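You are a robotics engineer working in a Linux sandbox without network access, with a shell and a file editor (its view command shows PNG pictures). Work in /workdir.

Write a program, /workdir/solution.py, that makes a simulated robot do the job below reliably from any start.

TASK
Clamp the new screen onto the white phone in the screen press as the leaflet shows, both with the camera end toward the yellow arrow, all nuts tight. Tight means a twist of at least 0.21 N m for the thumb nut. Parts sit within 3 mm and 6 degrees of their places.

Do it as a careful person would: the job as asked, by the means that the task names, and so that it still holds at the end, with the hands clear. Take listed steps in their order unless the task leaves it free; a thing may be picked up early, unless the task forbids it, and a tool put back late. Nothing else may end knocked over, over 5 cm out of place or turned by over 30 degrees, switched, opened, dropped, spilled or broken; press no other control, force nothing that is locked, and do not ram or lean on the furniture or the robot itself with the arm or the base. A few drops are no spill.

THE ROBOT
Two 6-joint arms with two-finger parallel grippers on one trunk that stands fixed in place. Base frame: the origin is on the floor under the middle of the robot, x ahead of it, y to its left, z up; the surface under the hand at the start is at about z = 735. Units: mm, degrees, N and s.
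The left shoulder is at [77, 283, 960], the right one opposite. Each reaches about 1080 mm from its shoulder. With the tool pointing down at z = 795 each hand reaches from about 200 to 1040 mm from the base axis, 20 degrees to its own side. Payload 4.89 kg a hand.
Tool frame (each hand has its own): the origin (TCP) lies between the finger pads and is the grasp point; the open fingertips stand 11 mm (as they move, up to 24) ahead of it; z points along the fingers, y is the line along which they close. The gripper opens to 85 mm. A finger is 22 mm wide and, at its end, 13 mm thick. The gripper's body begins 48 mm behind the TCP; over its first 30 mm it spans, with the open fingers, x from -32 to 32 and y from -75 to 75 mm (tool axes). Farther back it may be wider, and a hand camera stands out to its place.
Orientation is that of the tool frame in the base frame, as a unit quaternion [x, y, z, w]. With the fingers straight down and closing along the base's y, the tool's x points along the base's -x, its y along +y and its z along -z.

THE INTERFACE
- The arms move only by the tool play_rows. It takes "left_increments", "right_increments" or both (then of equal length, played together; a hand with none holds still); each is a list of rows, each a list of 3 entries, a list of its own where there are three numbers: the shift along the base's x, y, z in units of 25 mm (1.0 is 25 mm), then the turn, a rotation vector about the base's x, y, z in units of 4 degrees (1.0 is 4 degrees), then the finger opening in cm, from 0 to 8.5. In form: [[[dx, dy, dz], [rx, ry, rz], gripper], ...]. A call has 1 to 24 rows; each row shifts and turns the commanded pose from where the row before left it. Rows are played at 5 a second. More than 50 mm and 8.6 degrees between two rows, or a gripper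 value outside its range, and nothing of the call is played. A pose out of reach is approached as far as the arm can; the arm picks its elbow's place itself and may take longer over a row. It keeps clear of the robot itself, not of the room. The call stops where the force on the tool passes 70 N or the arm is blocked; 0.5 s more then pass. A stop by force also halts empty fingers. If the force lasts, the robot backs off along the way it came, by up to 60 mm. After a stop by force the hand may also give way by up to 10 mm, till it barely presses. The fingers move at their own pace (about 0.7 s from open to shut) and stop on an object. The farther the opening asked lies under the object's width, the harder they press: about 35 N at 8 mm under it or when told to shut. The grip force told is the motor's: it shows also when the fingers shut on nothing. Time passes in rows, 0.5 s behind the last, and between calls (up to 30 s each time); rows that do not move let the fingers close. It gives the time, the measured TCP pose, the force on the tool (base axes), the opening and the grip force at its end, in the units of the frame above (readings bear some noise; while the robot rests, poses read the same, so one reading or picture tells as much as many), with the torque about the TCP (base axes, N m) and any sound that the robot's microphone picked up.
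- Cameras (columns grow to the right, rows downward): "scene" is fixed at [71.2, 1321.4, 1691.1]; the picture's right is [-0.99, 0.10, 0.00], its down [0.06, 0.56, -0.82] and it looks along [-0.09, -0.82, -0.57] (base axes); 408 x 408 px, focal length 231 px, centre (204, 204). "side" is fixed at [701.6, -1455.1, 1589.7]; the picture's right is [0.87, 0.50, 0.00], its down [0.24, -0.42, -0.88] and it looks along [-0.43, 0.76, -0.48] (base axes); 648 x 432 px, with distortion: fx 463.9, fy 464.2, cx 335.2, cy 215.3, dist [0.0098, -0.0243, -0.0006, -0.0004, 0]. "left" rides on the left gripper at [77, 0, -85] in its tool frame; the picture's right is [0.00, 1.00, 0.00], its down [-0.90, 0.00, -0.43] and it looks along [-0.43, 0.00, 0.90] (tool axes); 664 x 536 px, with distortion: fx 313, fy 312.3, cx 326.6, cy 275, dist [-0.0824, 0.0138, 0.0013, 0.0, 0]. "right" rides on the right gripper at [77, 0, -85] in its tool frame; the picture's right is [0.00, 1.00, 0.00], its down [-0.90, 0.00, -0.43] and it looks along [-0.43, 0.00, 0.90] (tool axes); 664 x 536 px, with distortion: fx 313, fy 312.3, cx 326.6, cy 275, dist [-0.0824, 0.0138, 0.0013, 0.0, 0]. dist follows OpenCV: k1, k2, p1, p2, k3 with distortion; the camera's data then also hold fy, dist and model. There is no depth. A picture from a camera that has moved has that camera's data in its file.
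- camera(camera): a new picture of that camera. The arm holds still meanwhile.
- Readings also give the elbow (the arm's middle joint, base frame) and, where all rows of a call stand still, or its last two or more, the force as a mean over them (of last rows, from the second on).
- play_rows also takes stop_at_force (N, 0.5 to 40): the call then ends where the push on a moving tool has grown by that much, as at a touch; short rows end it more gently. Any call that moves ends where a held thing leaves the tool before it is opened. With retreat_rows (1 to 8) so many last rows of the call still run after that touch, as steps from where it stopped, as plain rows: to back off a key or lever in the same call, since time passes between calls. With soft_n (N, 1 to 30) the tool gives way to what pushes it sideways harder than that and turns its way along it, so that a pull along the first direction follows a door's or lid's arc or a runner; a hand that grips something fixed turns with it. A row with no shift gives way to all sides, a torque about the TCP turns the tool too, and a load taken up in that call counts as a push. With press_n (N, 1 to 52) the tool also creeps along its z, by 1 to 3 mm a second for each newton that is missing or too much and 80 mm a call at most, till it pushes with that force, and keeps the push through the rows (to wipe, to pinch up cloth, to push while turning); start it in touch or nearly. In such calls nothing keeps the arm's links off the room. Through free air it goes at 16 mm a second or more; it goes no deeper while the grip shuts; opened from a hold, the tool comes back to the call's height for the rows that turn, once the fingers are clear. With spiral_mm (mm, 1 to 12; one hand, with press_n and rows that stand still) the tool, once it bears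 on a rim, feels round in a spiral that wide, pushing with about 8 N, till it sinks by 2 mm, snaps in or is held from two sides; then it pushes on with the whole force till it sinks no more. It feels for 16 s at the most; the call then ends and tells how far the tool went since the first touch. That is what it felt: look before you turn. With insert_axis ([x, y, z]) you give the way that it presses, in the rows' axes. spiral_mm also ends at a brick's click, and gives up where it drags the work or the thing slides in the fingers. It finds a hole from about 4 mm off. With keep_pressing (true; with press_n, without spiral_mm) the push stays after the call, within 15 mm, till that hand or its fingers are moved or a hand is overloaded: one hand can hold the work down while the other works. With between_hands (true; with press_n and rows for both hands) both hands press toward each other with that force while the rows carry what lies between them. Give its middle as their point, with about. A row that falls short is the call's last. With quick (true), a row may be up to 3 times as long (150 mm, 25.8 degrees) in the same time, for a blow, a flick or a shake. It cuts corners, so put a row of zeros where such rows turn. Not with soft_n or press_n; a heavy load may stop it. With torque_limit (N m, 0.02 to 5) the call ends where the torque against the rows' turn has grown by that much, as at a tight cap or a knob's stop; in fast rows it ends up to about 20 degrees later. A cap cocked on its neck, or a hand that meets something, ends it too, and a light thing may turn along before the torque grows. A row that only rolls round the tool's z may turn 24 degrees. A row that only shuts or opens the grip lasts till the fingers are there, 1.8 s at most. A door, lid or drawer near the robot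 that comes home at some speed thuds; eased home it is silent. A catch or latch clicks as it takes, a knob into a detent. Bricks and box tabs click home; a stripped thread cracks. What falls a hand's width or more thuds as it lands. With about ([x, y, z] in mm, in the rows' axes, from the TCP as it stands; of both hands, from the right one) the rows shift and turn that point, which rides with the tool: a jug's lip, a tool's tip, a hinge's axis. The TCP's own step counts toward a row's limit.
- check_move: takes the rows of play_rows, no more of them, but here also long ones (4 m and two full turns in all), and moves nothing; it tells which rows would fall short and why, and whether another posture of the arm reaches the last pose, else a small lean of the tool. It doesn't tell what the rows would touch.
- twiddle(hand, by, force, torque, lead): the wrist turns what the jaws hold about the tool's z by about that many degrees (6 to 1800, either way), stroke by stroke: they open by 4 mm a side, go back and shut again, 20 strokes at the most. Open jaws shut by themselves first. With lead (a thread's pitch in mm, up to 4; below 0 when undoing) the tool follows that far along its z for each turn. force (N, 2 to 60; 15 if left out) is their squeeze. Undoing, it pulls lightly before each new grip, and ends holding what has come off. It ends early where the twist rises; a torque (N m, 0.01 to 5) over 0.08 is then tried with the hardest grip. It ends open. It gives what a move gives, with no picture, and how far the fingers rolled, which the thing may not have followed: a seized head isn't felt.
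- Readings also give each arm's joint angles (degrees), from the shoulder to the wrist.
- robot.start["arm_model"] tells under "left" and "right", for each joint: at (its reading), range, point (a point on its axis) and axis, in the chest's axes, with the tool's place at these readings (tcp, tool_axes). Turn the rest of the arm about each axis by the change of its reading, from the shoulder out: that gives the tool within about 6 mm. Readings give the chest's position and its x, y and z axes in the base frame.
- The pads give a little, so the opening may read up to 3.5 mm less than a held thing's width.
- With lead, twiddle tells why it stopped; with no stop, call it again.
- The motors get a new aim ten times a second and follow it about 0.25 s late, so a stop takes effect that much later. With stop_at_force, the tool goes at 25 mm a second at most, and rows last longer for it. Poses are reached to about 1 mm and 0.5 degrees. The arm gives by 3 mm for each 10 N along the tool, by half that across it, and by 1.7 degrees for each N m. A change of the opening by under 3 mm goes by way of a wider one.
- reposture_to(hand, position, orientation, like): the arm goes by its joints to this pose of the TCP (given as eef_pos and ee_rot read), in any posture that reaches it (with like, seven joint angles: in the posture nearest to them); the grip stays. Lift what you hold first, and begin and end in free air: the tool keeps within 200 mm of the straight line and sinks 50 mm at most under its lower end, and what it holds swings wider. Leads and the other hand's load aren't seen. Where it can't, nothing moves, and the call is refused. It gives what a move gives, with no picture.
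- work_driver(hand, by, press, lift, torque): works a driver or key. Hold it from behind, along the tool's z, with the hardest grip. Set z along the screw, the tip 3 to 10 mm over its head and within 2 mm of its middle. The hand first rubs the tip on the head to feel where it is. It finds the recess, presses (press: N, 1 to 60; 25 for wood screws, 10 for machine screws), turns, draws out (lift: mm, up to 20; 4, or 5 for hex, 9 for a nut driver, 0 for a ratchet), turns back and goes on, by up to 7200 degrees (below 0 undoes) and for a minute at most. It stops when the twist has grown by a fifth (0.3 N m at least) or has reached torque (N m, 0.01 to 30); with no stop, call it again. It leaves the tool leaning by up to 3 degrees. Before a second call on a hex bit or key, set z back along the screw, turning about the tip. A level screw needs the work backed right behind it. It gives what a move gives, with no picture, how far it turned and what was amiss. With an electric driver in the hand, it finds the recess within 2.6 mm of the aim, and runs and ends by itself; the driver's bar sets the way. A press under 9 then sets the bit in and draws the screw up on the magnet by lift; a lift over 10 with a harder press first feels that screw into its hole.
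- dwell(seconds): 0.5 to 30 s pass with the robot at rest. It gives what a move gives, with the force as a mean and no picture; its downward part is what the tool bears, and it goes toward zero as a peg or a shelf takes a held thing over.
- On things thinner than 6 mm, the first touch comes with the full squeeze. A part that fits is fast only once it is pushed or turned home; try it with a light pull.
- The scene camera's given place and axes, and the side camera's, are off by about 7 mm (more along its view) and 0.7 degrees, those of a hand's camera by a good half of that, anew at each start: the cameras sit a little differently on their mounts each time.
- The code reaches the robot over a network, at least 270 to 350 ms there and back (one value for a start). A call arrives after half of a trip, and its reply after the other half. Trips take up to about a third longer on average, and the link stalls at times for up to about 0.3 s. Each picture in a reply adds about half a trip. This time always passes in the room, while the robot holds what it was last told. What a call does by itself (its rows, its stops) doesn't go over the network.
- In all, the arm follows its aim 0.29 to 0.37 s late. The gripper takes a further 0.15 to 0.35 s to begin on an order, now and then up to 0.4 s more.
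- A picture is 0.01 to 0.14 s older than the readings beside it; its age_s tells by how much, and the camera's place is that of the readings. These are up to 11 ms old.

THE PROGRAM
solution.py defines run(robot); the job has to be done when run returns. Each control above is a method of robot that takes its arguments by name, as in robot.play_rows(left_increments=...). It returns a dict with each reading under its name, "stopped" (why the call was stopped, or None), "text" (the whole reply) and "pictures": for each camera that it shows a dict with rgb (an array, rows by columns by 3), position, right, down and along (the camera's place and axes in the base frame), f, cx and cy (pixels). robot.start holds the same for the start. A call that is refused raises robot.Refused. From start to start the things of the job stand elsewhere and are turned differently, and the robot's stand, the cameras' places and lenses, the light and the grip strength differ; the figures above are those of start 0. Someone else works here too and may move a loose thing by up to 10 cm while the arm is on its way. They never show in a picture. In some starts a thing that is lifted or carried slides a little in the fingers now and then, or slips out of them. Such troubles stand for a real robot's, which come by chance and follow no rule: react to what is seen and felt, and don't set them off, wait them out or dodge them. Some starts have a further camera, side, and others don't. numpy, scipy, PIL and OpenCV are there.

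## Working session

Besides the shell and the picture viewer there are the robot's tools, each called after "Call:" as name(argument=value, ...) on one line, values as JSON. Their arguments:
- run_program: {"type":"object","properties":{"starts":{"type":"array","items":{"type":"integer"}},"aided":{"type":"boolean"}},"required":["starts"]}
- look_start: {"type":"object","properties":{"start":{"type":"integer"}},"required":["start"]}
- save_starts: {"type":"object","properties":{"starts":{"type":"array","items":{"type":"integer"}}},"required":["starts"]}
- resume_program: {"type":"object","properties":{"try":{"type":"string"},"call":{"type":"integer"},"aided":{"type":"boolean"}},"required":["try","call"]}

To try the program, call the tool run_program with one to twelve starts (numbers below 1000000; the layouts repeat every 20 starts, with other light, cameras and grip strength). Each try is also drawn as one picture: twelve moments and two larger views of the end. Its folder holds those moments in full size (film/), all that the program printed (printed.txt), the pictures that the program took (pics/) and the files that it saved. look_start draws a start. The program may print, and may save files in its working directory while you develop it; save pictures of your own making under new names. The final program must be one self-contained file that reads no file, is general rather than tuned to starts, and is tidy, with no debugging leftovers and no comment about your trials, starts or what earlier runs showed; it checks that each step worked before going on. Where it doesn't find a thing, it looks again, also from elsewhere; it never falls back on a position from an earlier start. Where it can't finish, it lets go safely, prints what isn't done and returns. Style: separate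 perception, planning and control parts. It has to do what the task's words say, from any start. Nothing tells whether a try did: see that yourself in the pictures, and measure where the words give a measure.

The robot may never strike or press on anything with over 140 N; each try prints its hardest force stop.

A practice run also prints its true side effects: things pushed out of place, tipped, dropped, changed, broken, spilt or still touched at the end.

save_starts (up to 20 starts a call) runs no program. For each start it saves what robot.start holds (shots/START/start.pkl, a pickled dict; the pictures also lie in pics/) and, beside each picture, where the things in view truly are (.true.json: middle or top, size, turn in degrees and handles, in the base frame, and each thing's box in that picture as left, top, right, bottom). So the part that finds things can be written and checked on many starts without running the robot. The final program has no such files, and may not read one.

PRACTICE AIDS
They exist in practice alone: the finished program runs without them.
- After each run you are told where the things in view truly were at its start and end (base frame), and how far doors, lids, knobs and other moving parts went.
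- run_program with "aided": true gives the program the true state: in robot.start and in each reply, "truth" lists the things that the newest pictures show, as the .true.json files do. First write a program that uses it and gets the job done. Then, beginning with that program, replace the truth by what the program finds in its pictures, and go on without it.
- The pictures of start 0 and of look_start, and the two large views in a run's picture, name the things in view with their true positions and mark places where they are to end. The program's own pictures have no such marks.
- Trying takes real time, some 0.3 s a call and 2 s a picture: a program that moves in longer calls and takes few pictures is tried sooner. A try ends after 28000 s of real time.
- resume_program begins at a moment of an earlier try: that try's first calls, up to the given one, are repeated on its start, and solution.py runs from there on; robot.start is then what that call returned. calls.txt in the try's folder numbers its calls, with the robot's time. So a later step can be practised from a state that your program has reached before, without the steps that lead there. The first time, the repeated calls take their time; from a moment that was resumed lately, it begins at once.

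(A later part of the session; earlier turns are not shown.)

Call:
run_program(starts=[11,19,0,1,3,4,5,6,7,9,10,13], aided=true)

```text
start 11: the program ran to its end; ended at 1486 s after 780 calls; force stops 0; side effects: none; picture: runs/017_start11/film.png
truly, at the start (base frame, mm): screen press base middle [339.0, 34.0, 774.0], turned -77.0 degrees; red rubber bed middle [316.0, 172.0, 748.0], turned -79.0 degrees; white phone body middle [521.0, 145.0, 747.0], turned -116.0 degrees; new screen middle [530.0, -2.0, 745.0], turned 78.0 degrees; yellow rubber pad middle [520.0, -31.0, 748.0], turned -141.0 degrees; pressure plate middle [499.0, -161.0, 749.0], turned 108.0 degrees; cross bar middle [325.0, 215.0, 741.0], turned -90.0 degrees; rubber buffer middle [227.0, 252.0, 743.0], turned -176.0 degrees; rubber buffer middle [416.0, 209.0, 743.0], turned 50.0 degrees; thumb nut middle [394.0, -92.0, 744.0], turned 14.0 degrees; thumb nut middle [331.0, -113.0, 744.0], turned 120.0 degrees; thumb nut middle [366.0, -178.0, 744.0], turned 101.0 degrees; thumb nut middle [269.0, -217.0, 744.0], turned 39.0 degrees; black tray middle [535.0, 396.0, 746.0], turned -90.0 degrees; leaflet middle [751.0, -3.0, 868.0], turned -96.0 degrees; pump hood middle [552.0, 580.0, 750.0], turned -90.0 degrees
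truly, at the end (base frame, mm): screen press base middle [339.0, 34.0, 774.0], turned -77.0 degrees; red rubber bed middle [339.0, 34.0, 753.0], turned -77.0 degrees; white phone body middle [339.0, 35.0, 759.0], turned -77.0 degrees; new screen middle [339.0, 34.0, 763.0], turned -77.0 degrees; yellow rubber pad middle [338.0, 34.0, 766.0], turned 103.0 degrees; pressure plate middle [338.0, 34.0, 774.0], turned 103.0 degrees; cross bar middle [374.0, 43.0, 783.0], turned 13.0 degrees; cross bar middle [383.0, 115.0, 770.0], turned -88.0 degrees; rubber buffer middle [227.0, 252.0, 743.0], turned -176.0 degrees; rubber buffer middle [416.0, 209.0, 743.0], turned 50.0 degrees; thumb nut middle [394.0, -92.0, 744.0], turned 14.0 degrees; thumb nut middle [331.0, -113.0, 744.0], turned 120.0 degrees; thumb nut middle [366.0, -178.0, 744.0], turned 101.0 degrees; thumb nut middle [269.0, -217.0, 744.0], turned 39.0 degrees; brown mailer right front ear middle [271.0, -772.0, 738.0], turned to -0.0 degrees (shut 90.0, open 0.0); mended green phone middle [300.0, -960.0, 743.0], turned -90.0 degrees
truly, parts that move: brown mailer left inner wall turns from 90 (shut) to 0 (open) degrees: -0 at the start, -0 to -0 on the way, -0 at the end; brown mailer right front ear turns from 90 (shut) to 0 (open) degrees: -0 at the start, -0 to -0 on the way, -0 at the end
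Setback with the red bed: dropped on purpose
Setback with the phone: dropped on purpose
Setback with the screen: dropped on purpose
Setback with the yellow pad: dropped on purpose
Setback with the pressure plate: dropped on purpose
Setback with the pressure plate: the pressure plate slipped out of the fingers
Setback with the cross bar: dropped on purpose
Setback with the cross bar: it is not to be found within reach
Setback with the cross bar: it is not to be found within reach
Setback with the cross bar: it is not to be found within reach
Setback with the cross bar: it is not to be found within reach
Setback with the cross bar: it is not to be found within reach
Stopped: no success with the cross bar in 5 attempts. Not done: fit the cross bar, fit the buffer, fit the thumb nut, tighten the nuts.

start 19: the program ran to its end; ended at 391 s after 204 calls; force stops 0; side effects: none; picture: runs/017_start19/film.png
truly, at the start (base frame, mm): screen press base middle [627.0, 0.0, 774.0], turned -90.0 degrees; red rubber bed middle [781.0, 150.0, 745.0], turned -102.0 degrees; white phone body middle [757.0, 8.0, 749.0], turned 179.0 degrees; new screen middle [805.0, 11.0, 745.0], turned -90.0 degrees; yellow rubber pad middle [830.0, -59.0, 748.0], turned 1.0 degrees; pressure plate middle [798.0, -177.0, 749.0], turned -90.0 degrees; cross bar middle [634.0, 227.0, 741.0], turned -69.0 degrees; cross bar middle [625.0, 163.0, 741.0], turned -90.0 degrees; rubber buffer middle [557.0, 121.0, 743.0], turned -151.0 degrees; rubber buffer middle [602.0, 99.0, 743.0], turned -93.0 degrees; rubber buffer middle [503.0, -67.0, 742.0], turned -70.0 degrees; rubber buffer middle [509.0, 149.0, 743.0], turned -60.0 degrees; thumb nut middle [581.0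, -172.0, 744.0], turned -36.0 degrees; thumb nut middle [679.0, -180.0, 744.0], turned 90.0 degrees; thumb nut middle [644.0, -135.0, 744.0], turned -88.0 degrees; thumb nut middle [534.0, -233.0, 744.0], turned -71.0 degrees
truly, at the end (base frame, mm): screen press base middle [627.0, 0.0, 774.0], turned -90.0 degrees; red rubber bed middle [668.0, 22.0, 776.0], turned -107.0 degrees; white phone body middle [757.0, 8.0, 749.0], turned 179.0 degrees; new screen middle [805.0, 11.0, 745.0], turned -90.0 degrees; yellow rubber pad middle [830.0, -59.0, 748.0], turned 1.0 degrees; pressure plate middle [798.0, -177.0, 749.0], turned -90.0 degrees; cross bar middle [634.0, 227.0, 741.0], turned -69.0 degrees; cross bar middle [625.0, 163.0, 741.0], turned -90.0 degrees; rubber buffer middle [557.0, 121.0, 743.0], turned -151.0 degrees; rubber buffer middle [602.0, 99.0, 743.0], turned -93.0 degrees; rubber buffer middle [503.0, -67.0, 742.0], turned -70.0 degrees; rubber buffer middle [509.0, 149.0, 743.0], turned -60.0 degrees; thumb nut middle [581.0, -172.0, 744.0], turned -36.0 degrees; thumb nut middle [679.0, -180.0, 744.0], turned 90.0 degrees; thumb nut middle [644.0, -135.0, 744.0], turned -88.0 degrees; thumb nut middle [534.0, -233.0, 744.0], turned -71.0 degrees
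Setback with the red bed: the arm finds no way to the red bed
Setback with the red bed: the fingers did not get down beside the red bed
Setback with the red bed: the fingers did not get down beside the red bed
Setback with the red bed: the fingers did not get down beside the red bed
Setback with the red bed: dropped on purpose
Stopped: no success with the red bed in 5 attempts. Not done: fit the red bed, fit the phone, fit the screen, fit the yellow pad, fit the pressure plate, fit the cross bar, fit the cross bar, fit the buffer, fit the thumb nut, tighten the nuts.

start 0: the program ran to its end; ended at 1325 s after 661 calls; force stops 0; side effects: none; picture: runs/017_start0/film.png
truly, at the start (base frame, mm): screen press base middle [433.0, 14.0, 774.0], turned -82.0 degrees; red rubber bed middle [598.0, 200.0, 746.0], turned 90.0 degrees; white phone body middle [599.0, 58.0, 748.0], turned 2.0 degrees; new screen middle [605.0, 0.0, 745.0], turned -90.0 degrees; yellow rubber pad middle [618.0, -63.0, 747.0], turned -104.0 degrees; pressure plate middle [623.0, -183.0, 749.0], turned 106.0 degrees; cross bar middle [435.0, 211.0, 741.0], turned -99.0 degrees; cross bar middle [443.0, 143.0, 741.0], turned -102.0 degrees; rubber buffer middle [310.0, -113.0, 743.0], turned 109.0 degrees; rubber buffer middle [657.0, 125.0, 743.0], turned -123.0 degrees; rubber buffer middle [522.0, -102.0, 743.0], turned -63.0 degrees; rubber buffer middle [448.0, -183.0, 743.0], turned -50.0 degrees; thumb nut middle [326.0, 138.0, 744.0], turned -88.0 degrees; thumb nut middle [371.0, -108.0, 744.0], turned -73.0 degrees; thumb nut middle [427.0, -128.0, 744.0], turned -59.0 degrees; thumb nut middle [352.0, -172.0, 744.0], turned -12.0 degrees
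truly, at the end (base frame, mm): screen press base middle [432.0, 14.0, 774.0], turned -82.0 degrees; red rubber bed middle [432.0, 14.0, 753.0], turned 98.0 degrees; white phone body middle [433.0, 14.0, 759.0], turned -82.0 degrees; new screen middle [433.0, 14.0, 763.0], turned -82.0 degrees; yellow rubber pad middle [432.0, 14.0, 766.0], turned -82.0 degrees; pressure plate middle [433.0, 14.0, 774.0], turned -82.0 degrees; cross bar middle [469.0, 19.0, 783.0], turned 8.0 degrees; cross bar middle [398.0, 9.0, 783.0], turned 8.0 degrees; rubber buffer middle [310.0, -113.0, 743.0], turned 109.0 degrees; rubber buffer middle [657.0, 125.0, 743.0], turned -123.0 degrees; rubber buffer middle [494.0, -27.0, 760.0], turned -166.0 degrees; thumb nut middle [326.0, 138.0, 744.0], turned -88.0 degrees; thumb nut middle [431.0, -1.0, 786.0], turned -57.0 degrees; thumb nut middle [461.0, 65.0, 807.0], turned -147.0 degrees; thumb nut middle [352.0, -172.0, 744.0], turned -12.0 degrees; smartphone frame middle [-128.0, -1035.0, 755.0], turned -180.0 degrees
Setback with the red bed: dropped on purpose
Setback with the phone: dropped on purpose
Setback with the phone: the fingers did not get down beside the phone
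Setback with the screen: the yellow pad slipped out of the fingers
Setback with the screen: dropped on purpose
Setback with the yellow pad: dropped on purpose
Setback with the pressure plate: dropped on purpose
Setback with the cross bar: dropped on purpose
Setback with the buffer: dropped on purpose
Setback with the thumb nut: dropped on purpose
The screen is clamped onto the phone and all four nuts are tight.

start 1: the program ran to its end; ended at 565 s after 324 calls; force stops 0; side effects: none; picture: runs/017_start1/film.png
truly, at the start (base frame, mm): screen press base middle [420.0, -110.0, 774.0], turned -90.0 degrees; red rubber bed middle [647.0, 117.0, 743.0], turned 76.0 degrees; white phone body middle [637.0, -3.0, 747.0], turned -94.0 degrees; new screen middle [605.0, -100.0, 745.0], turned -92.0 degrees; yellow rubber pad middle [597.0, -138.0, 747.0], turned -83.0 degrees; pressure plate middle [581.0, -255.0, 748.0], turned -90.0 degrees; cross bar middle [435.0, 118.0, 741.0], turned -89.0 degrees; cross bar middle [435.0, 56.0, 741.0], turned -93.0 degrees; rubber buffer middle [469.0, -241.0, 743.0], turned -39.0 degrees; rubber buffer middle [350.0, 119.0, 743.0], turned -108.0 degrees; rubber buffer middle [522.0, 23.0, 743.0], turned 38.0 degrees; thumb nut middle [624.0, -324.0, 744.0], turned -69.0 degrees; thumb nut middle [402.0, -267.0, 744.0], turned 18.0 degrees; thumb nut middle [418.0, -354.0, 743.0], turned 52.0 degrees; thumb nut middle [352.0, -294.0, 744.0], turned -100.0 degrees; address label middle [473.0, -435.0, 810.0], turned -90.0 degrees
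truly, at the end (base frame, mm): screen press base middle [406.0, -104.0, 774.0], turned -85.0 degrees; red rubber bed middle [428.0, -84.0, 770.0], turned 81.0 degrees; white phone body middle [637.0, -3.0, 747.0], turned -94.0 degrees; new screen middle [605.0, -100.0, 745.0], turned -92.0 degrees; yellow rubber pad middle [562.0, 81.0, 746.0], turned -105.0 degrees; pressure plate middle [581.0, -255.0, 748.0], turned -90.0 degrees; cross bar middle [435.0, 118.0, 741.0], turned -89.0 degrees; cross bar middle [435.0, 56.0, 741.0], turned -93.0 degrees; rubber buffer middle [469.0, -241.0, 743.0], turned -39.0 degrees; rubber buffer middle [350.0, 119.0, 743.0], turned -108.0 degrees; rubber buffer middle [522.0, 23.0, 743.0], turned 38.0 degrees; thumb nut middle [624.0, -324.0, 744.0], turned -69.0 degrees; thumb nut middle [402.0, -267.0, 744.0], turned 18.0 degrees; thumb nut middle [352.0, -294.0, 744.0], turned -100.0 degrees; brown mailer right front ear middle [372.0, -872.0, 738.0], turned to -0.0 degrees (shut 90.0, open 0.0); brown mailer front wall middle [371.0, -760.0, 738.0], turned to 0.0 degrees (shut 90.0, open 0.0)
truly, parts that move: brown mailer left outer wall turns from 90 (shut) to 0 (open) degrees: -0 at the start, -0 to -0 on the way, -0 at the end; brown mailer right front ear turns from 90 (shut) to 0 (open) degrees: -0 at the start, -0 to -0 on the way, -0 at the end; brown mailer front wall turns from 90 (shut) to 0 (open) degrees: 0 at the start, 0 to 0 on the way, 0 at the end
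Setback with the red bed: dropped on purpose
Setback with the red bed: the press is not where it was
Setback with the red bed: the press is not to be seen
Setback with the red bed: the press is not where it was
Setback with the red bed: the press is not to be seen
Stopped: no success with the red bed in 5 attempts. Not done: fit the red bed, fit the phone, fit the screen, fit the yellow pad, fit the pressure plate, fit the cross bar, fit the cross bar, fit the buffer, fit the thumb nut, tighten the nuts.

start 3: the program ran to its end; ended at 2127 s after 957 calls; force stops 0; side effects: none; picture: runs/017_start3/film.png
truly, at the start (base frame, mm): screen press base middle [382.0, 18.0, 774.0], turned -93.0 degrees; red rubber bed middle [469.0, 204.0, 744.0], turned 155.0 degrees; white phone body middle [607.0, 87.0, 745.0], turned 90.0 degrees; new screen middle [555.0, 0.0, 745.0], turned -90.0 degrees; yellow rubber pad middle [589.0, -78.0, 746.0], turned -78.0 degrees; pressure plate middle [617.0, -241.0, 745.0], turned 4.0 degrees; cross bar middle [323.0, 243.0, 741.0], turned 45.0 degrees; cross bar middle [375.0, 163.0, 741.0], turned -90.0 degrees; rubber buffer middle [367.0, 125.0, 743.0], turned -111.0 degrees; rubber buffer middle [515.0, -154.0, 743.0], turned 54.0 degrees; rubber buffer middle [509.0, 57.0, 743.0], turned -73.0 degrees; thumb nut middle [367.0, -165.0, 744.0], turned 30.0 degrees; thumb nut middle [427.0, -237.0, 744.0], turned 45.0 degrees; thumb nut middle [388.0, -92.0, 744.0], turned 83.0 degrees; thumb nut middle [310.0, -204.0, 744.0], turned -124.0 degrees; address label middle [423.0, -335.0, 810.0], turned -90.0 degrees
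truly, at the end (base frame, mm): screen press base middle [382.0, 18.0, 774.0], turned -93.0 degrees; red rubber bed middle [396.0, 38.0, 789.0], turned 134.0 degrees; white phone body middle [574.0, -157.0, 746.0], turned 30.0 degrees; new screen middle [483.0, 149.0, 738.0], turned 0.0 degrees; yellow rubber pad middle [558.0, -43.0, 743.0], turned -90.0 degrees; pressure plate middle [545.0, 135.0, 749.0], turned -90.0 degrees; cross bar middle [323.0, 243.0, 741.0], turned 45.0 degrees; cross bar middle [375.0, 163.0, 741.0], turned -90.0 degrees; rubber buffer middle [367.0, 125.0, 743.0], turned -111.0 degrees; rubber buffer middle [515.0, -154.0, 743.0], turned 54.0 degrees; rubber buffer middle [509.0, 57.0, 743.0], turned -73.0 degrees; thumb nut middle [367.0, -165.0, 744.0], turned 30.0 degrees; thumb nut middle [427.0, -237.0, 744.0], turned 45.0 degrees; thumb nut middle [388.0, -92.0, 744.0], turned 83.0 degrees; thumb nut middle [310.0, -204.0, 744.0], turned -124.0 degrees; brown mailer right front ear middle [322.0, -772.0, 738.0], turned to -0.0 degrees (shut 90.0, open 0.0)
truly, parts that move: brown mailer right front ear turns from 90 (shut) to 0 (open) degrees: -0 at the start, -0 to -0 on the way, -0 at the end
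Setback with the red bed: dropped on purpose
Setback with the red bed: it is not to be found within reach
Setback with the red bed: it is not to be found within reach
Setback with the red bed: it is not to be found within reach
Setback with the red bed: it is not to be found within reach
Stopped: no success with the red bed in 5 attempts. Not done: fit the red bed, fit the phone, fit the screen, fit the yellow pad, fit the pressure plate, fit the cross bar, fit the cross bar, fit the buffer, fit the thumb nut, tighten the nuts.

start 4: the program ran to its end; ended at 1492 s after 792 calls; force stops 0; side effects: none; picture: runs/017_start4/film.png
truly, at the start (base frame, mm): screen press base middle [395.0, -38.0, 774.0], turned -97.0 degrees; red rubber bed middle [555.0, 130.0, 747.0], turned -90.0 degrees; white phone body middle [586.0, 34.0, 747.0], turned -63.0 degrees; new screen middle [349.0, 125.0, 746.0], turned 92.0 degrees; yellow rubber pad middle [602.0, -252.0, 744.0], turned -33.0 degrees; pressure plate middle [399.0, -259.0, 742.0], turned 99.0 degrees; cross bar middle [374.0, 161.0, 741.0], turned -85.0 degrees; cross bar middle [375.0, 113.0, 741.0], turned -90.0 degrees; rubber buffer middle [562.0, 187.0, 743.0], turned 136.0 degrees; rubber buffer middle [432.0, -174.0, 743.0], turned -69.0 degrees; thumb nut middle [535.0, -94.0, 744.0], turned -98.0 degrees; thumb nut middle [511.0, -284.0, 744.0], turned 98.0 degrees; thumb nut middle [365.0, -182.0, 744.0], turned 21.0 degrees; black tray middle [585.0, 346.0, 746.0], turned -90.0 degrees; address label middle [423.0, -385.0, 810.0], turned -90.0 degrees; label feeder middle [466.0, -385.0, 772.0], turned -90.0 degrees
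truly, at the end (base frame, mm): screen press base middle [395.0, -38.0, 774.0], turned -97.0 degrees; red rubber bed middle [395.0, -38.0, 753.0], turned -97.0 degrees; white phone body middle [465.0, -27.0, 777.0], turned -82.0 degrees; new screen middle [479.0, 130.0, 738.0], turned -180.0 degrees; yellow rubber pad middle [578.0, 27.0, 746.0], turned -30.0 degrees; pressure plate middle [457.0, -224.0, 742.0], turned 150.0 degrees; cross bar middle [374.0, 161.0, 741.0], turned -85.0 degrees; cross bar middle [375.0, 113.0, 741.0], turned -90.0 degrees; rubber buffer middle [562.0, 187.0, 743.0], turned 136.0 degrees; thumb nut middle [535.0, -94.0, 744.0], turned -98.0 degrees; brown mailer right front ear middle [321.0, -822.0, 738.0], turned to -0.0 degrees (shut 90.0, open 0.0); mended green phone middle [350.0, -1010.0, 743.0], turned -90.0 degrees; brown mailer front wall middle [320.0, -710.0, 738.0], turned to 0.0 degrees (shut 90.0, open 0.0); brown mailer right wall top middle [402.0, -868.0, 738.0], turned to -0.0 degrees (shut 90.0, open 0.0); brown mailer right inner wall middle [402.0, -901.0, 738.0], turned to -0.0 degrees (shut 90.0, open 0.0)
truly, parts that move: brown mailer left inner wall turns from 90 (shut) to 0 (open) degrees: -0 at the start, -0 to -0 on the way, -0 at the end; brown mailer left front ear turns from 90 (shut) to 0 (open) degrees: -0 at the start, -0 to -0 on the way, -0 at the end; brown mailer left lid wing turns from 90 (shut) to 0 (open) degrees: 0 at the start, 0 to 0 on the way, 0 at the end; brown mailer left back ear turns from 90 (shut) to 0 (open) degrees: 0 at the start, 0 to 0 on the way, 0 at the end; brown mailer front wall turns from 90 (shut) to 0 (open) degrees: 0 at the start, 0 to 0 on the way, 0 at the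 end; brown mailer right front ear turns from 90 (shut) to 0 (open) degrees: -0 at the start, -0 to -0 on the way, -0 at the end; brown mailer right wall top turns from 90 (shut) to 0 (open) degrees: -0 at the start, -0 to -0 on the way, -0 at the end; brown mailer right inner wall turns from 90 (shut) to 0 (open) degrees: -0 at the start, -0 to -0 on the way, -0 at the end
Setback with the red bed: dropped on purpose
Setback with the phone: dropped on purpose
Setback with the phone: it is not to be found within reach
Setback with the phone: it is not to be found within reach
Setback with the phone: it is not to be found within reach
Setback with the phone: it is not to be found within reach
Stopped: no success with the phone in 5 attempts. Not done: fit the phone, fit the screen, fit the yellow pad, fit the pressure plate, fit the cross bar, fit the cross bar, fit the buffer, fit the thumb nut, tighten the nuts.

start 5: the program ran to its end; ended at 1842 s after 881 calls; force stops 0; side effects: none; picture: runs/017_start5/film.png
truly, at the start (base frame, mm): screen press base middle [377.0, -50.0, 774.0], turned -90.0 degrees; red rubber bed middle [555.0, 130.0, 747.0], turned -90.0 degrees; white phone body middle [554.0, 44.0, 747.0], turned -98.0 degrees; new screen middle [555.0, -50.0, 745.0], turned -90.0 degrees; yellow rubber pad middle [601.0, -73.0, 748.0], turned -87.0 degrees; pressure plate middle [638.0, -252.0, 742.0], turned -164.0 degrees; cross bar middle [348.0, 200.0, 741.0], turned 140.0 degrees; cross bar middle [407.0, 83.0, 741.0], turned 79.0 degrees; rubber buffer middle [353.0, -184.0, 743.0], turned -3.0 degrees; rubber buffer middle [439.0, 197.0, 743.0], turned -142.0 degrees; thumb nut middle [434.0, -198.0, 744.0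], turned -112.0 degrees; thumb nut middle [307.0, -219.0, 744.0], turned 173.0 degrees; thumb nut middle [370.0, -240.0, 744.0], turned 155.0 degrees; thumb nut middle [508.0, -116.0, 744.0], turned 87.0 degrees; address label middle [423.0, -385.0, 810.0], turned -90.0 degrees; label feeder middle [466.0, -385.0, 772.0], turned -90.0 degrees
truly, at the end (base frame, mm): screen press base middle [377.0, -50.0, 774.0], turned -90.0 degrees; red rubber bed middle [409.0, -23.0, 792.0], turned -50.0 degrees; white phone body middle [480.0, -233.0, 740.0], turned 0.0 degrees; new screen middle [575.0, -164.0, 744.0], turned -30.0 degrees; yellow rubber pad middle [584.0, -21.0, 746.0], turned -15.0 degrees; pressure plate middle [571.0, 107.0, 748.0], turned 135.0 degrees; cross bar middle [348.0, 200.0, 741.0], turned 140.0 degrees; cross bar middle [407.0, 83.0, 741.0], turned 79.0 degrees; rubber buffer middle [353.0, -184.0, 743.0], turned -3.0 degrees; rubber buffer middle [440.0, 197.0, 743.0], turned -142.0 degrees; thumb nut middle [434.0, -198.0, 744.0], turned -112.0 degrees; thumb nut middle [307.0, -219.0, 744.0], turned 173.0 degrees; thumb nut middle [370.0, -240.0, 744.0], turned 155.0 degrees; thumb nut middle [508.0, -116.0, 744.0], turned 87.0 degrees; brown mailer right front ear middle [321.0, -822.0, 738.0], turned to -0.0 degrees (shut 90.0, open 0.0); mended green phone middle [350.0, -1010.0, 743.0], turned -90.0 degrees
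truly, parts that move: brown mailer right front ear turns from 90 (shut) to 0 (open) degrees: -0 at the start, -0 to -0 on the way, -0 at the end
Setback with the red bed: dropped on purpose
Setback with the red bed: it is not to be found within reach
Setback with the red bed: it is not to be found within reach
Setback with the red bed: it is not to be found within reach
Setback with the red bed: it is not to be found within reach
Stopped: no success with the red bed in 5 attempts. Not done: fit the red bed, fit the phone, fit the screen, fit the yellow pad, fit the pressure plate, fit the cross bar, fit the cross bar, fit the buffer, fit the thumb nut, tighten the nuts.

start 6: the program ran to its end; ended at 609 s after 341 calls; force stops 0; side effects: none; picture: runs/017_start6/film.png
truly, at the start (base frame, mm): screen press base middle [369.0, -75.0, 774.0], turned -87.0 degrees; red rubber bed middle [497.0, 99.0, 746.0], turned 79.0 degrees; white phone body middle [540.0, -105.0, 747.0], turned -95.0 degrees; new screen middle [328.0, 93.0, 746.0], turned -60.0 degrees; yellow rubber pad middle [418.0, -225.0, 743.0], turned -88.0 degrees; pressure plate middle [555.0, -267.0, 747.0], turned -10.0 degrees; cross bar middle [292.0, 119.0, 741.0], turned -90.0 degrees; cross bar middle [323.0, 73.0, 741.0], turned -89.0 degrees; rubber buffer middle [553.0, 0.0, 743.0], turned -120.0 degrees; rubber buffer middle [600.0, -168.0, 742.0], turned -38.0 degrees; thumb nut middle [315.0, -220.0, 744.0], turned -62.0 degrees; thumb nut middle [339.0, -340.0, 744.0], turned 46.0 degrees; thumb nut middle [493.0, 10.0, 744.0], turned 36.0 degrees; thumb nut middle [259.0, -271.0, 744.0], turned 56.0 degrees; address label middle [373.0, -435.0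, 810.0], turned -90.0 degrees; label feeder middle [416.0, -435.0, 772.0], turned -90.0 degrees
truly, at the end (base frame, mm): screen press base middle [369.0, -75.0, 774.0], turned -87.0 degrees; red rubber bed middle [369.0, -75.0, 753.0], turned 93.0 degrees; white phone body middle [369.0, -75.0, 759.0], turned -87.0 degrees; new screen middle [348.0, 43.0, 743.0], turned -73.0 degrees; yellow rubber pad middle [418.0, -225.0, 743.0], turned -88.0 degrees; pressure plate middle [555.0, -267.0, 747.0], turned -10.0 degrees; cross bar middle [292.0, 119.0, 741.0], turned -90.0 degrees; cross bar middle [323.0, 73.0, 741.0], turned -89.0 degrees; rubber buffer middle [553.0, 0.0, 743.0], turned -120.0 degrees; rubber buffer middle [600.0, -168.0, 742.0], turned -38.0 degrees; thumb nut middle [315.0, -220.0, 744.0], turned -62.0 degrees; thumb nut middle [339.0, -340.0, 744.0], turned 46.0 degrees; thumb nut middle [493.0, 10.0, 744.0], turned 36.0 degrees; thumb nut middle [259.0, -271.0, 744.0], turned 56.0 degrees; brown mailer right front ear middle [271.0, -872.0, 738.0], turned to -0.0 degrees (shut 90.0, open 0.0); brown mailer front wall middle [270.0, -760.0, 738.0], turned to 0.0 degrees (shut 90.0, open 0.0)
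truly, parts that move: brown mailer right front ear turns from 90 (shut) to 0 (open) degrees: -0 at the start, -0 to -0 on the way, -0 at the end; brown mailer front wall turns from 90 (shut) to 0 (open) degrees: 0 at the start, 0 to 0 on the way, 0 at the end
Setback with the red bed: dropped on purpose
Setback with the phone: dropped on purpose
Setback with the screen: dropped on purpose
Setback with the screen: the fingers did not close on the screen
Setback with the screen: the fingers did not get down beside the screen
Setback with the screen: the fingers did not close on the screen
Setback with the screen: the fingers did not get down beside the screen
Stopped: no success with the screen in 5 attempts. Not done: fit the screen, fit the yellow pad, fit the pressure plate, fit the cross bar, fit the cross bar, fit the buffer, fit the thumb nut, tighten the nuts.

start 7: the program ran to its end; ended at 1223 s after 656 calls; force stops 0; side effects: none; picture: runs/017_start7/film.png
truly, at the start (base frame, mm): screen press base middle [377.0, 0.0, 774.0], turned -90.0 degrees; red rubber bed middle [555.0, 180.0, 747.0], turned -90.0 degrees; white phone body middle [555.0, 90.0, 747.0], turned -90.0 degrees; new screen middle [555.0, 0.0, 745.0], turned -90.0 degrees; yellow rubber pad middle [542.0, -50.0, 748.0], turned 143.0 degrees; pressure plate middle [530.0, -170.0, 749.0], turned -82.0 degrees; cross bar middle [383.0, 216.0, 741.0], turned -84.0 degrees; cross bar middle [343.0, 133.0, 741.0], turned -119.0 degrees; rubber buffer middle [395.0, -191.0, 743.0], turned 5.0 degrees; rubber buffer middle [432.0, 154.0, 743.0], turned 140.0 degrees; rubber buffer middle [488.0, 242.0, 743.0], turned -69.0 degrees; thumb nut middle [298.0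, -221.0, 744.0], turned 166.0 degrees; thumb nut middle [416.0, -141.0, 744.0], turned -137.0 degrees; thumb nut middle [344.0, -151.0, 744.0], turned 8.0 degrees; thumb nut middle [634.0, -91.0, 744.0], turned -100.0 degrees; leaflet middle [789.0, -22.0, 868.0], turned -85.0 degrees
truly, at the end (base frame, mm): screen press base middle [377.0, 0.0, 774.0], turned -90.0 degrees; red rubber bed middle [377.0, 1.0, 753.0], turned -90.0 degrees; white phone body middle [377.0, 0.0, 759.0], turned -90.0 degrees; new screen middle [377.0, 0.0, 763.0], turned -90.0 degrees; yellow rubber pad middle [421.0, 61.0, 778.0], turned -145.0 degrees; pressure plate middle [482.0, 133.0, 742.0], turned 180.0 degrees; cross bar middle [383.0, 216.0, 741.0], turned -84.0 degrees; cross bar middle [343.0, 133.0, 741.0], turned -119.0 degrees; rubber buffer middle [263.0, 49.0, 743.0], turned 136.0 degrees; rubber buffer middle [432.0, 154.0, 743.0], turned 140.0 degrees; rubber buffer middle [488.0, 242.0, 743.0], turned -69.0 degrees; thumb nut middle [298.0, -221.0, 744.0], turned 166.0 degrees; thumb nut middle [416.0, -141.0, 744.0], turned -137.0 degrees; thumb nut middle [344.0, -151.0, 744.0], turned 8.0 degrees; thumb nut middle [634.0, -91.0, 744.0], turned -100.0 degrees; brown mailer right front ear middle [322.0, -772.0, 738.0], turned to -0.0 degrees (shut 90.0, open 0.0)
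truly, parts that move: brown mailer left inner wall turns from 90 (shut) to 0 (open) degrees: -0 at the start, -0 to -0 on the way, -0 at the end; brown mailer right front ear turns from 90 (shut) to 0 (open) degrees: -0 at the start, -0 to -0 on the way, -0 at the end
Setback with the red bed: dropped on purpose
Setback with the phone: dropped on purpose
Setback with the screen: dropped on purpose
Setback with the yellow pad: dropped on purpose
Setback with the yellow pad: it is not to be found within reach
Setback with the yellow pad: the fingers did not get down beside the pressure plate
Setback with the yellow pad: it is not to be found within reach
Setback with the yellow pad: it is not to be found within reach
Stopped: no success with the yellow pad in 5 attempts. Not done: fit the yellow pad, fit the pressure plate, fit the cross bar, fit the cross bar, fit the buffer, fit the thumb nut, tighten the nuts.

start 9: the program ran to its end; ended at 1644 s after 797 calls; force stops 0; side effects: none; picture: runs/017_start9/film.png
truly, at the start (base frame, mm): screen press base middle [377.0, 50.0, 774.0], turned -90.0 degrees; red rubber bed middle [555.0, 230.0, 747.0], turned -90.0 degrees; white phone body middle [581.0, 151.0, 747.0], turned -90.0 degrees; new screen middle [555.0, 50.0, 745.0], turned -90.0 degrees; yellow rubber pad middle [545.0, -5.0, 748.0], turned 45.0 degrees; pressure plate middle [534.0, -120.0, 749.0], turned -90.0 degrees; cross bar middle [367.0, 286.0, 741.0], turned 85.0 degrees; cross bar middle [371.0, 227.0, 741.0], turned -78.0 degrees; rubber buffer middle [319.0, -117.0, 743.0], turned -33.0 degrees; rubber buffer middle [465.0, 157.0, 743.0], turned 180.0 degrees; rubber buffer middle [469.0, 244.0, 743.0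], turned 14.0 degrees; rubber buffer middle [374.0, 165.0, 743.0], turned -78.0 degrees; thumb nut middle [650.0, -108.0, 743.0], turned 84.0 degrees; thumb nut middle [382.0, -135.0, 744.0], turned 33.0 degrees; thumb nut middle [392.0, -67.0, 744.0], turned -113.0 degrees; thumb nut middle [343.0, -66.0, 744.0], turned -86.0 degrees
truly, at the end (base frame, mm): screen press base middle [377.0, 50.0, 774.0], turned -90.0 degrees; red rubber bed middle [377.0, 50.0, 753.0], turned -90.0 degrees; white phone body middle [377.0, 50.0, 759.0], turned -90.0 degrees; new screen middle [377.0, 50.0, 763.0], turned -90.0 degrees; yellow rubber pad middle [377.0, 50.0, 766.0], turned 90.0 degrees; pressure plate middle [377.0, 50.0, 774.0], turned 90.0 degrees; cross bar middle [413.0, 51.0, 783.0], turned 0.0 degrees; cross bar middle [341.0, 51.0, 783.0], turned 180.0 degrees; rubber buffer middle [319.0, -117.0, 743.0], turned -33.0 degrees; rubber buffer middle [466.0, 157.0, 743.0], turned 180.0 degrees; rubber buffer middle [469.0, 244.0, 743.0], turned 14.0 degrees; rubber buffer middle [382.0, 140.0, 746.0], turned -108.0 degrees; thumb nut middle [650.0, -108.0, 743.0], turned 84.0 degrees; thumb nut middle [382.0, -135.0, 744.0], turned 33.0 degrees; thumb nut middle [503.0, 84.0, 744.0], turned 8.0 degrees; thumb nut middle [413.0, 96.0, 807.0], turned -157.0 degrees
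Setback with the red bed: dropped on purpose
Setback with the phone: dropped on purpose
Setback with the screen: dropped on purpose
Setback with the yellow pad: dropped on purpose
Setback with the pressure plate: dropped on purpose
Setback with the cross bar: dropped on purpose
Setback with the cross bar: the cross bar does not go into its place
Setback with the cross bar: it is not to be found within reach
Setback with the cross bar: the cross bar is not seen in the fingers
Setback with the buffer: dropped on purpose
Setback with the thumb nut: dropped on purpose
The screen is clamped onto the phone and all four nuts are tight.

start 10: the program ran to its end; ended at 1088 s after 525 calls; force stops 0; side effects: none; picture: runs/017_start10/film.png
truly, at the start (base frame, mm): screen press base middle [412.0, -8.0, 774.0], turned -89.0 degrees; red rubber bed middle [405.0, 222.0, 747.0], turned -3.0 degrees; white phone body middle [544.0, 120.0, 745.0], turned 92.0 degrees; new screen middle [605.0, 0.0, 745.0], turned -90.0 degrees; yellow rubber pad middle [606.0, -17.0, 748.0], turned 104.0 degrees; pressure plate middle [662.0, -244.0, 745.0], turned 27.0 degrees; cross bar middle [424.0, 218.0, 741.0], turned -85.0 degrees; cross bar middle [637.0, 216.0, 741.0], turned -132.0 degrees; rubber buffer middle [694.0, 65.0, 743.0], turned -145.0 degrees; rubber buffer middle [424.0, 117.0, 743.0], turned -118.0 degrees; thumb nut middle [513.0, -131.0, 744.0], turned -6.0 degrees; thumb nut middle [398.0, -130.0, 744.0], turned 98.0 degrees; thumb nut middle [592.0, -129.0, 744.0], turned 42.0 degrees; thumb nut middle [483.0, -191.0, 744.0], turned -111.0 degrees; address label middle [473.0, -335.0, 810.0], turned -90.0 degrees; black tray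 middle [635.0, 396.0, 746.0], turned -90.0 degrees
truly, at the end (base frame, mm): screen press base middle [412.0, -8.0, 774.0], turned -89.0 degrees; red rubber bed middle [378.0, 62.0, 761.0], turned -77.0 degrees; white phone body middle [387.0, -191.0, 740.0], turned 106.0 degrees; new screen middle [601.0, -20.0, 745.0], turned -114.0 degrees; yellow rubber pad middle [528.0, -90.0, 749.0], turned 126.0 degrees; pressure plate middle [614.0, 50.0, 746.0], turned 90.0 degrees; cross bar middle [424.0, 218.0, 741.0], turned -85.0 degrees; cross bar middle [637.0, 216.0, 741.0], turned -132.0 degrees; rubber buffer middle [694.0, 65.0, 743.0], turned -145.0 degrees; thumb nut middle [396.0, -125.0, 744.0], turned 95.0 degrees; thumb nut middle [592.0, -129.0, 744.0], turned 42.0 degrees; thumb nut middle [483.0, -191.0, 744.0], turned -111.0 degrees; smartphone frame middle [-128.0, -1035.0, 755.0], turned -180.0 degrees; brown mailer right front ear middle [371.0, -772.0, 738.0], turned to -0.0 degrees (shut 90.0, open 0.0)
truly, parts that move: brown mailer left outer wall turns from 90 (shut) to 0 (open) degrees: -0 at the start, -0 to -0 on the way, -0 at the end; brown mailer left inner wall turns from 90 (shut) to 0 (open) degrees: -0 at the start, -0 to -0 on the way, -0 at the end; brown mailer left back ear turns from 90 (shut) to 0 (open) degrees: 0 at the start, 0 to 0 on the way, 0 at the end; brown mailer right front ear turns from 90 (shut) to 0 (open) degrees: -0 at the start, -0 to -0 on the way, -0 at the end
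Setback with the red bed: dropped on purpose
Setback with the red bed: the yellow pad slipped out of the fingers
Setback with the red bed: the fingers did not close on the phone
Setback with the red bed: it is not to be found within reach
Setback with the red bed: the fingers did not get down beside the yellow pad
Stopped: no success with the red bed in 5 attempts. Not done: fit the red bed, fit the phone, fit the screen, fit the yellow pad, fit the pressure plate, fit the cross bar, fit the cross bar, fit the buffer, fit the thumb nut, tighten the nuts.

start 13: the program ran to its end; ended at 1849 s after 916 calls; force stops 0; side effects: none; picture: runs/017_start13/film.png
truly, at the start (base frame, mm): screen press base middle [390.0, -41.0, 774.0], turned -91.0 degrees; red rubber bed middle [502.0, 155.0, 744.0], turned -60.0 degrees; white phone body middle [555.0, 40.0, 747.0], turned -90.0 degrees; new screen middle [555.0, -50.0, 745.0], turned -90.0 degrees; yellow rubber pad middle [574.0, -120.0, 746.0], turned 87.0 degrees; pressure plate middle [572.0, -243.0, 749.0], turned 63.0 degrees; cross bar middle [375.0, 165.0, 741.0], turned -90.0 degrees; cross bar middle [354.0, 96.0, 741.0], turned -86.0 degrees; rubber buffer middle [257.0, 72.0, 742.0], turned 145.0 degrees; rubber buffer middle [292.0, 156.0, 743.0], turned 172.0 degrees; rubber buffer middle [304.0, -194.0, 743.0], turned 6.0 degrees; rubber buffer middle [443.0, 63.0, 743.0], turned 17.0 degrees; thumb nut middle [316.0, -146.0, 744.0], turned 15.0 degrees; thumb nut middle [372.0, -231.0, 744.0], turned -38.0 degrees; thumb nut middle [428.0, -153.0, 744.0], turned -17.0 degrees; thumb nut middle [446.0, -206.0, 744.0], turned -102.0 degrees
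truly, at the end (base frame, mm): screen press base middle [379.0, -44.0, 774.0], turned -84.0 degrees; red rubber bed middle [378.0, -44.0, 753.0], turned -84.0 degrees; white phone body middle [399.0, 66.0, 740.0], turned 100.0 degrees; new screen middle [545.0, 84.0, 742.0], turned -90.0 degrees; yellow rubber pad middle [545.0, -9.0, 743.0], turned 90.0 degrees; pressure plate middle [545.0, -184.0, 749.0], turned 90.0 degrees; cross bar middle [373.0, -162.0, 741.0], turned -45.0 degrees; cross bar middle [334.0, 116.0, 741.0], turned -61.0 degrees; rubber buffer middle [257.0, 72.0, 742.0], turned 145.0 degrees; rubber buffer middle [292.0, 156.0, 743.0], turned 172.0 degrees; rubber buffer middle [304.0, -194.0, 743.0], turned 6.0 degrees; rubber buffer middle [410.0, 119.0, 743.0], turned -15.0 degrees; thumb nut middle [316.0, -146.0, 744.0], turned 15.0 degrees; thumb nut middle [372.0, -231.0, 744.0], turned -38.0 degrees; thumb nut middle [428.0, -153.0, 744.0], turned -17.0 degrees; thumb nut middle [446.0, -206.0, 744.0], turned -102.0 degrees
Setback with the red bed: the fingers did not get down beside the red bed
Setback with the red bed: dropped on purpose
Setback with the red bed: the press is not where it was
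Setback with the phone: dropped on purpose
Setback with the phone: it is not to be found within reach
Setback with the phone: it is not to be found within reach
Setback with the phone: it is not to be found within reach
Setback with the phone: it is not to be found within reach
Stopped: no success with the phone in 5 attempts. Not done: fit the phone, fit the screen, fit the yellow pad, fit the pressure plate, fit the cross bar, fit the cross bar, fit the buffer, fit the thumb nut, tighten the nuts.
```

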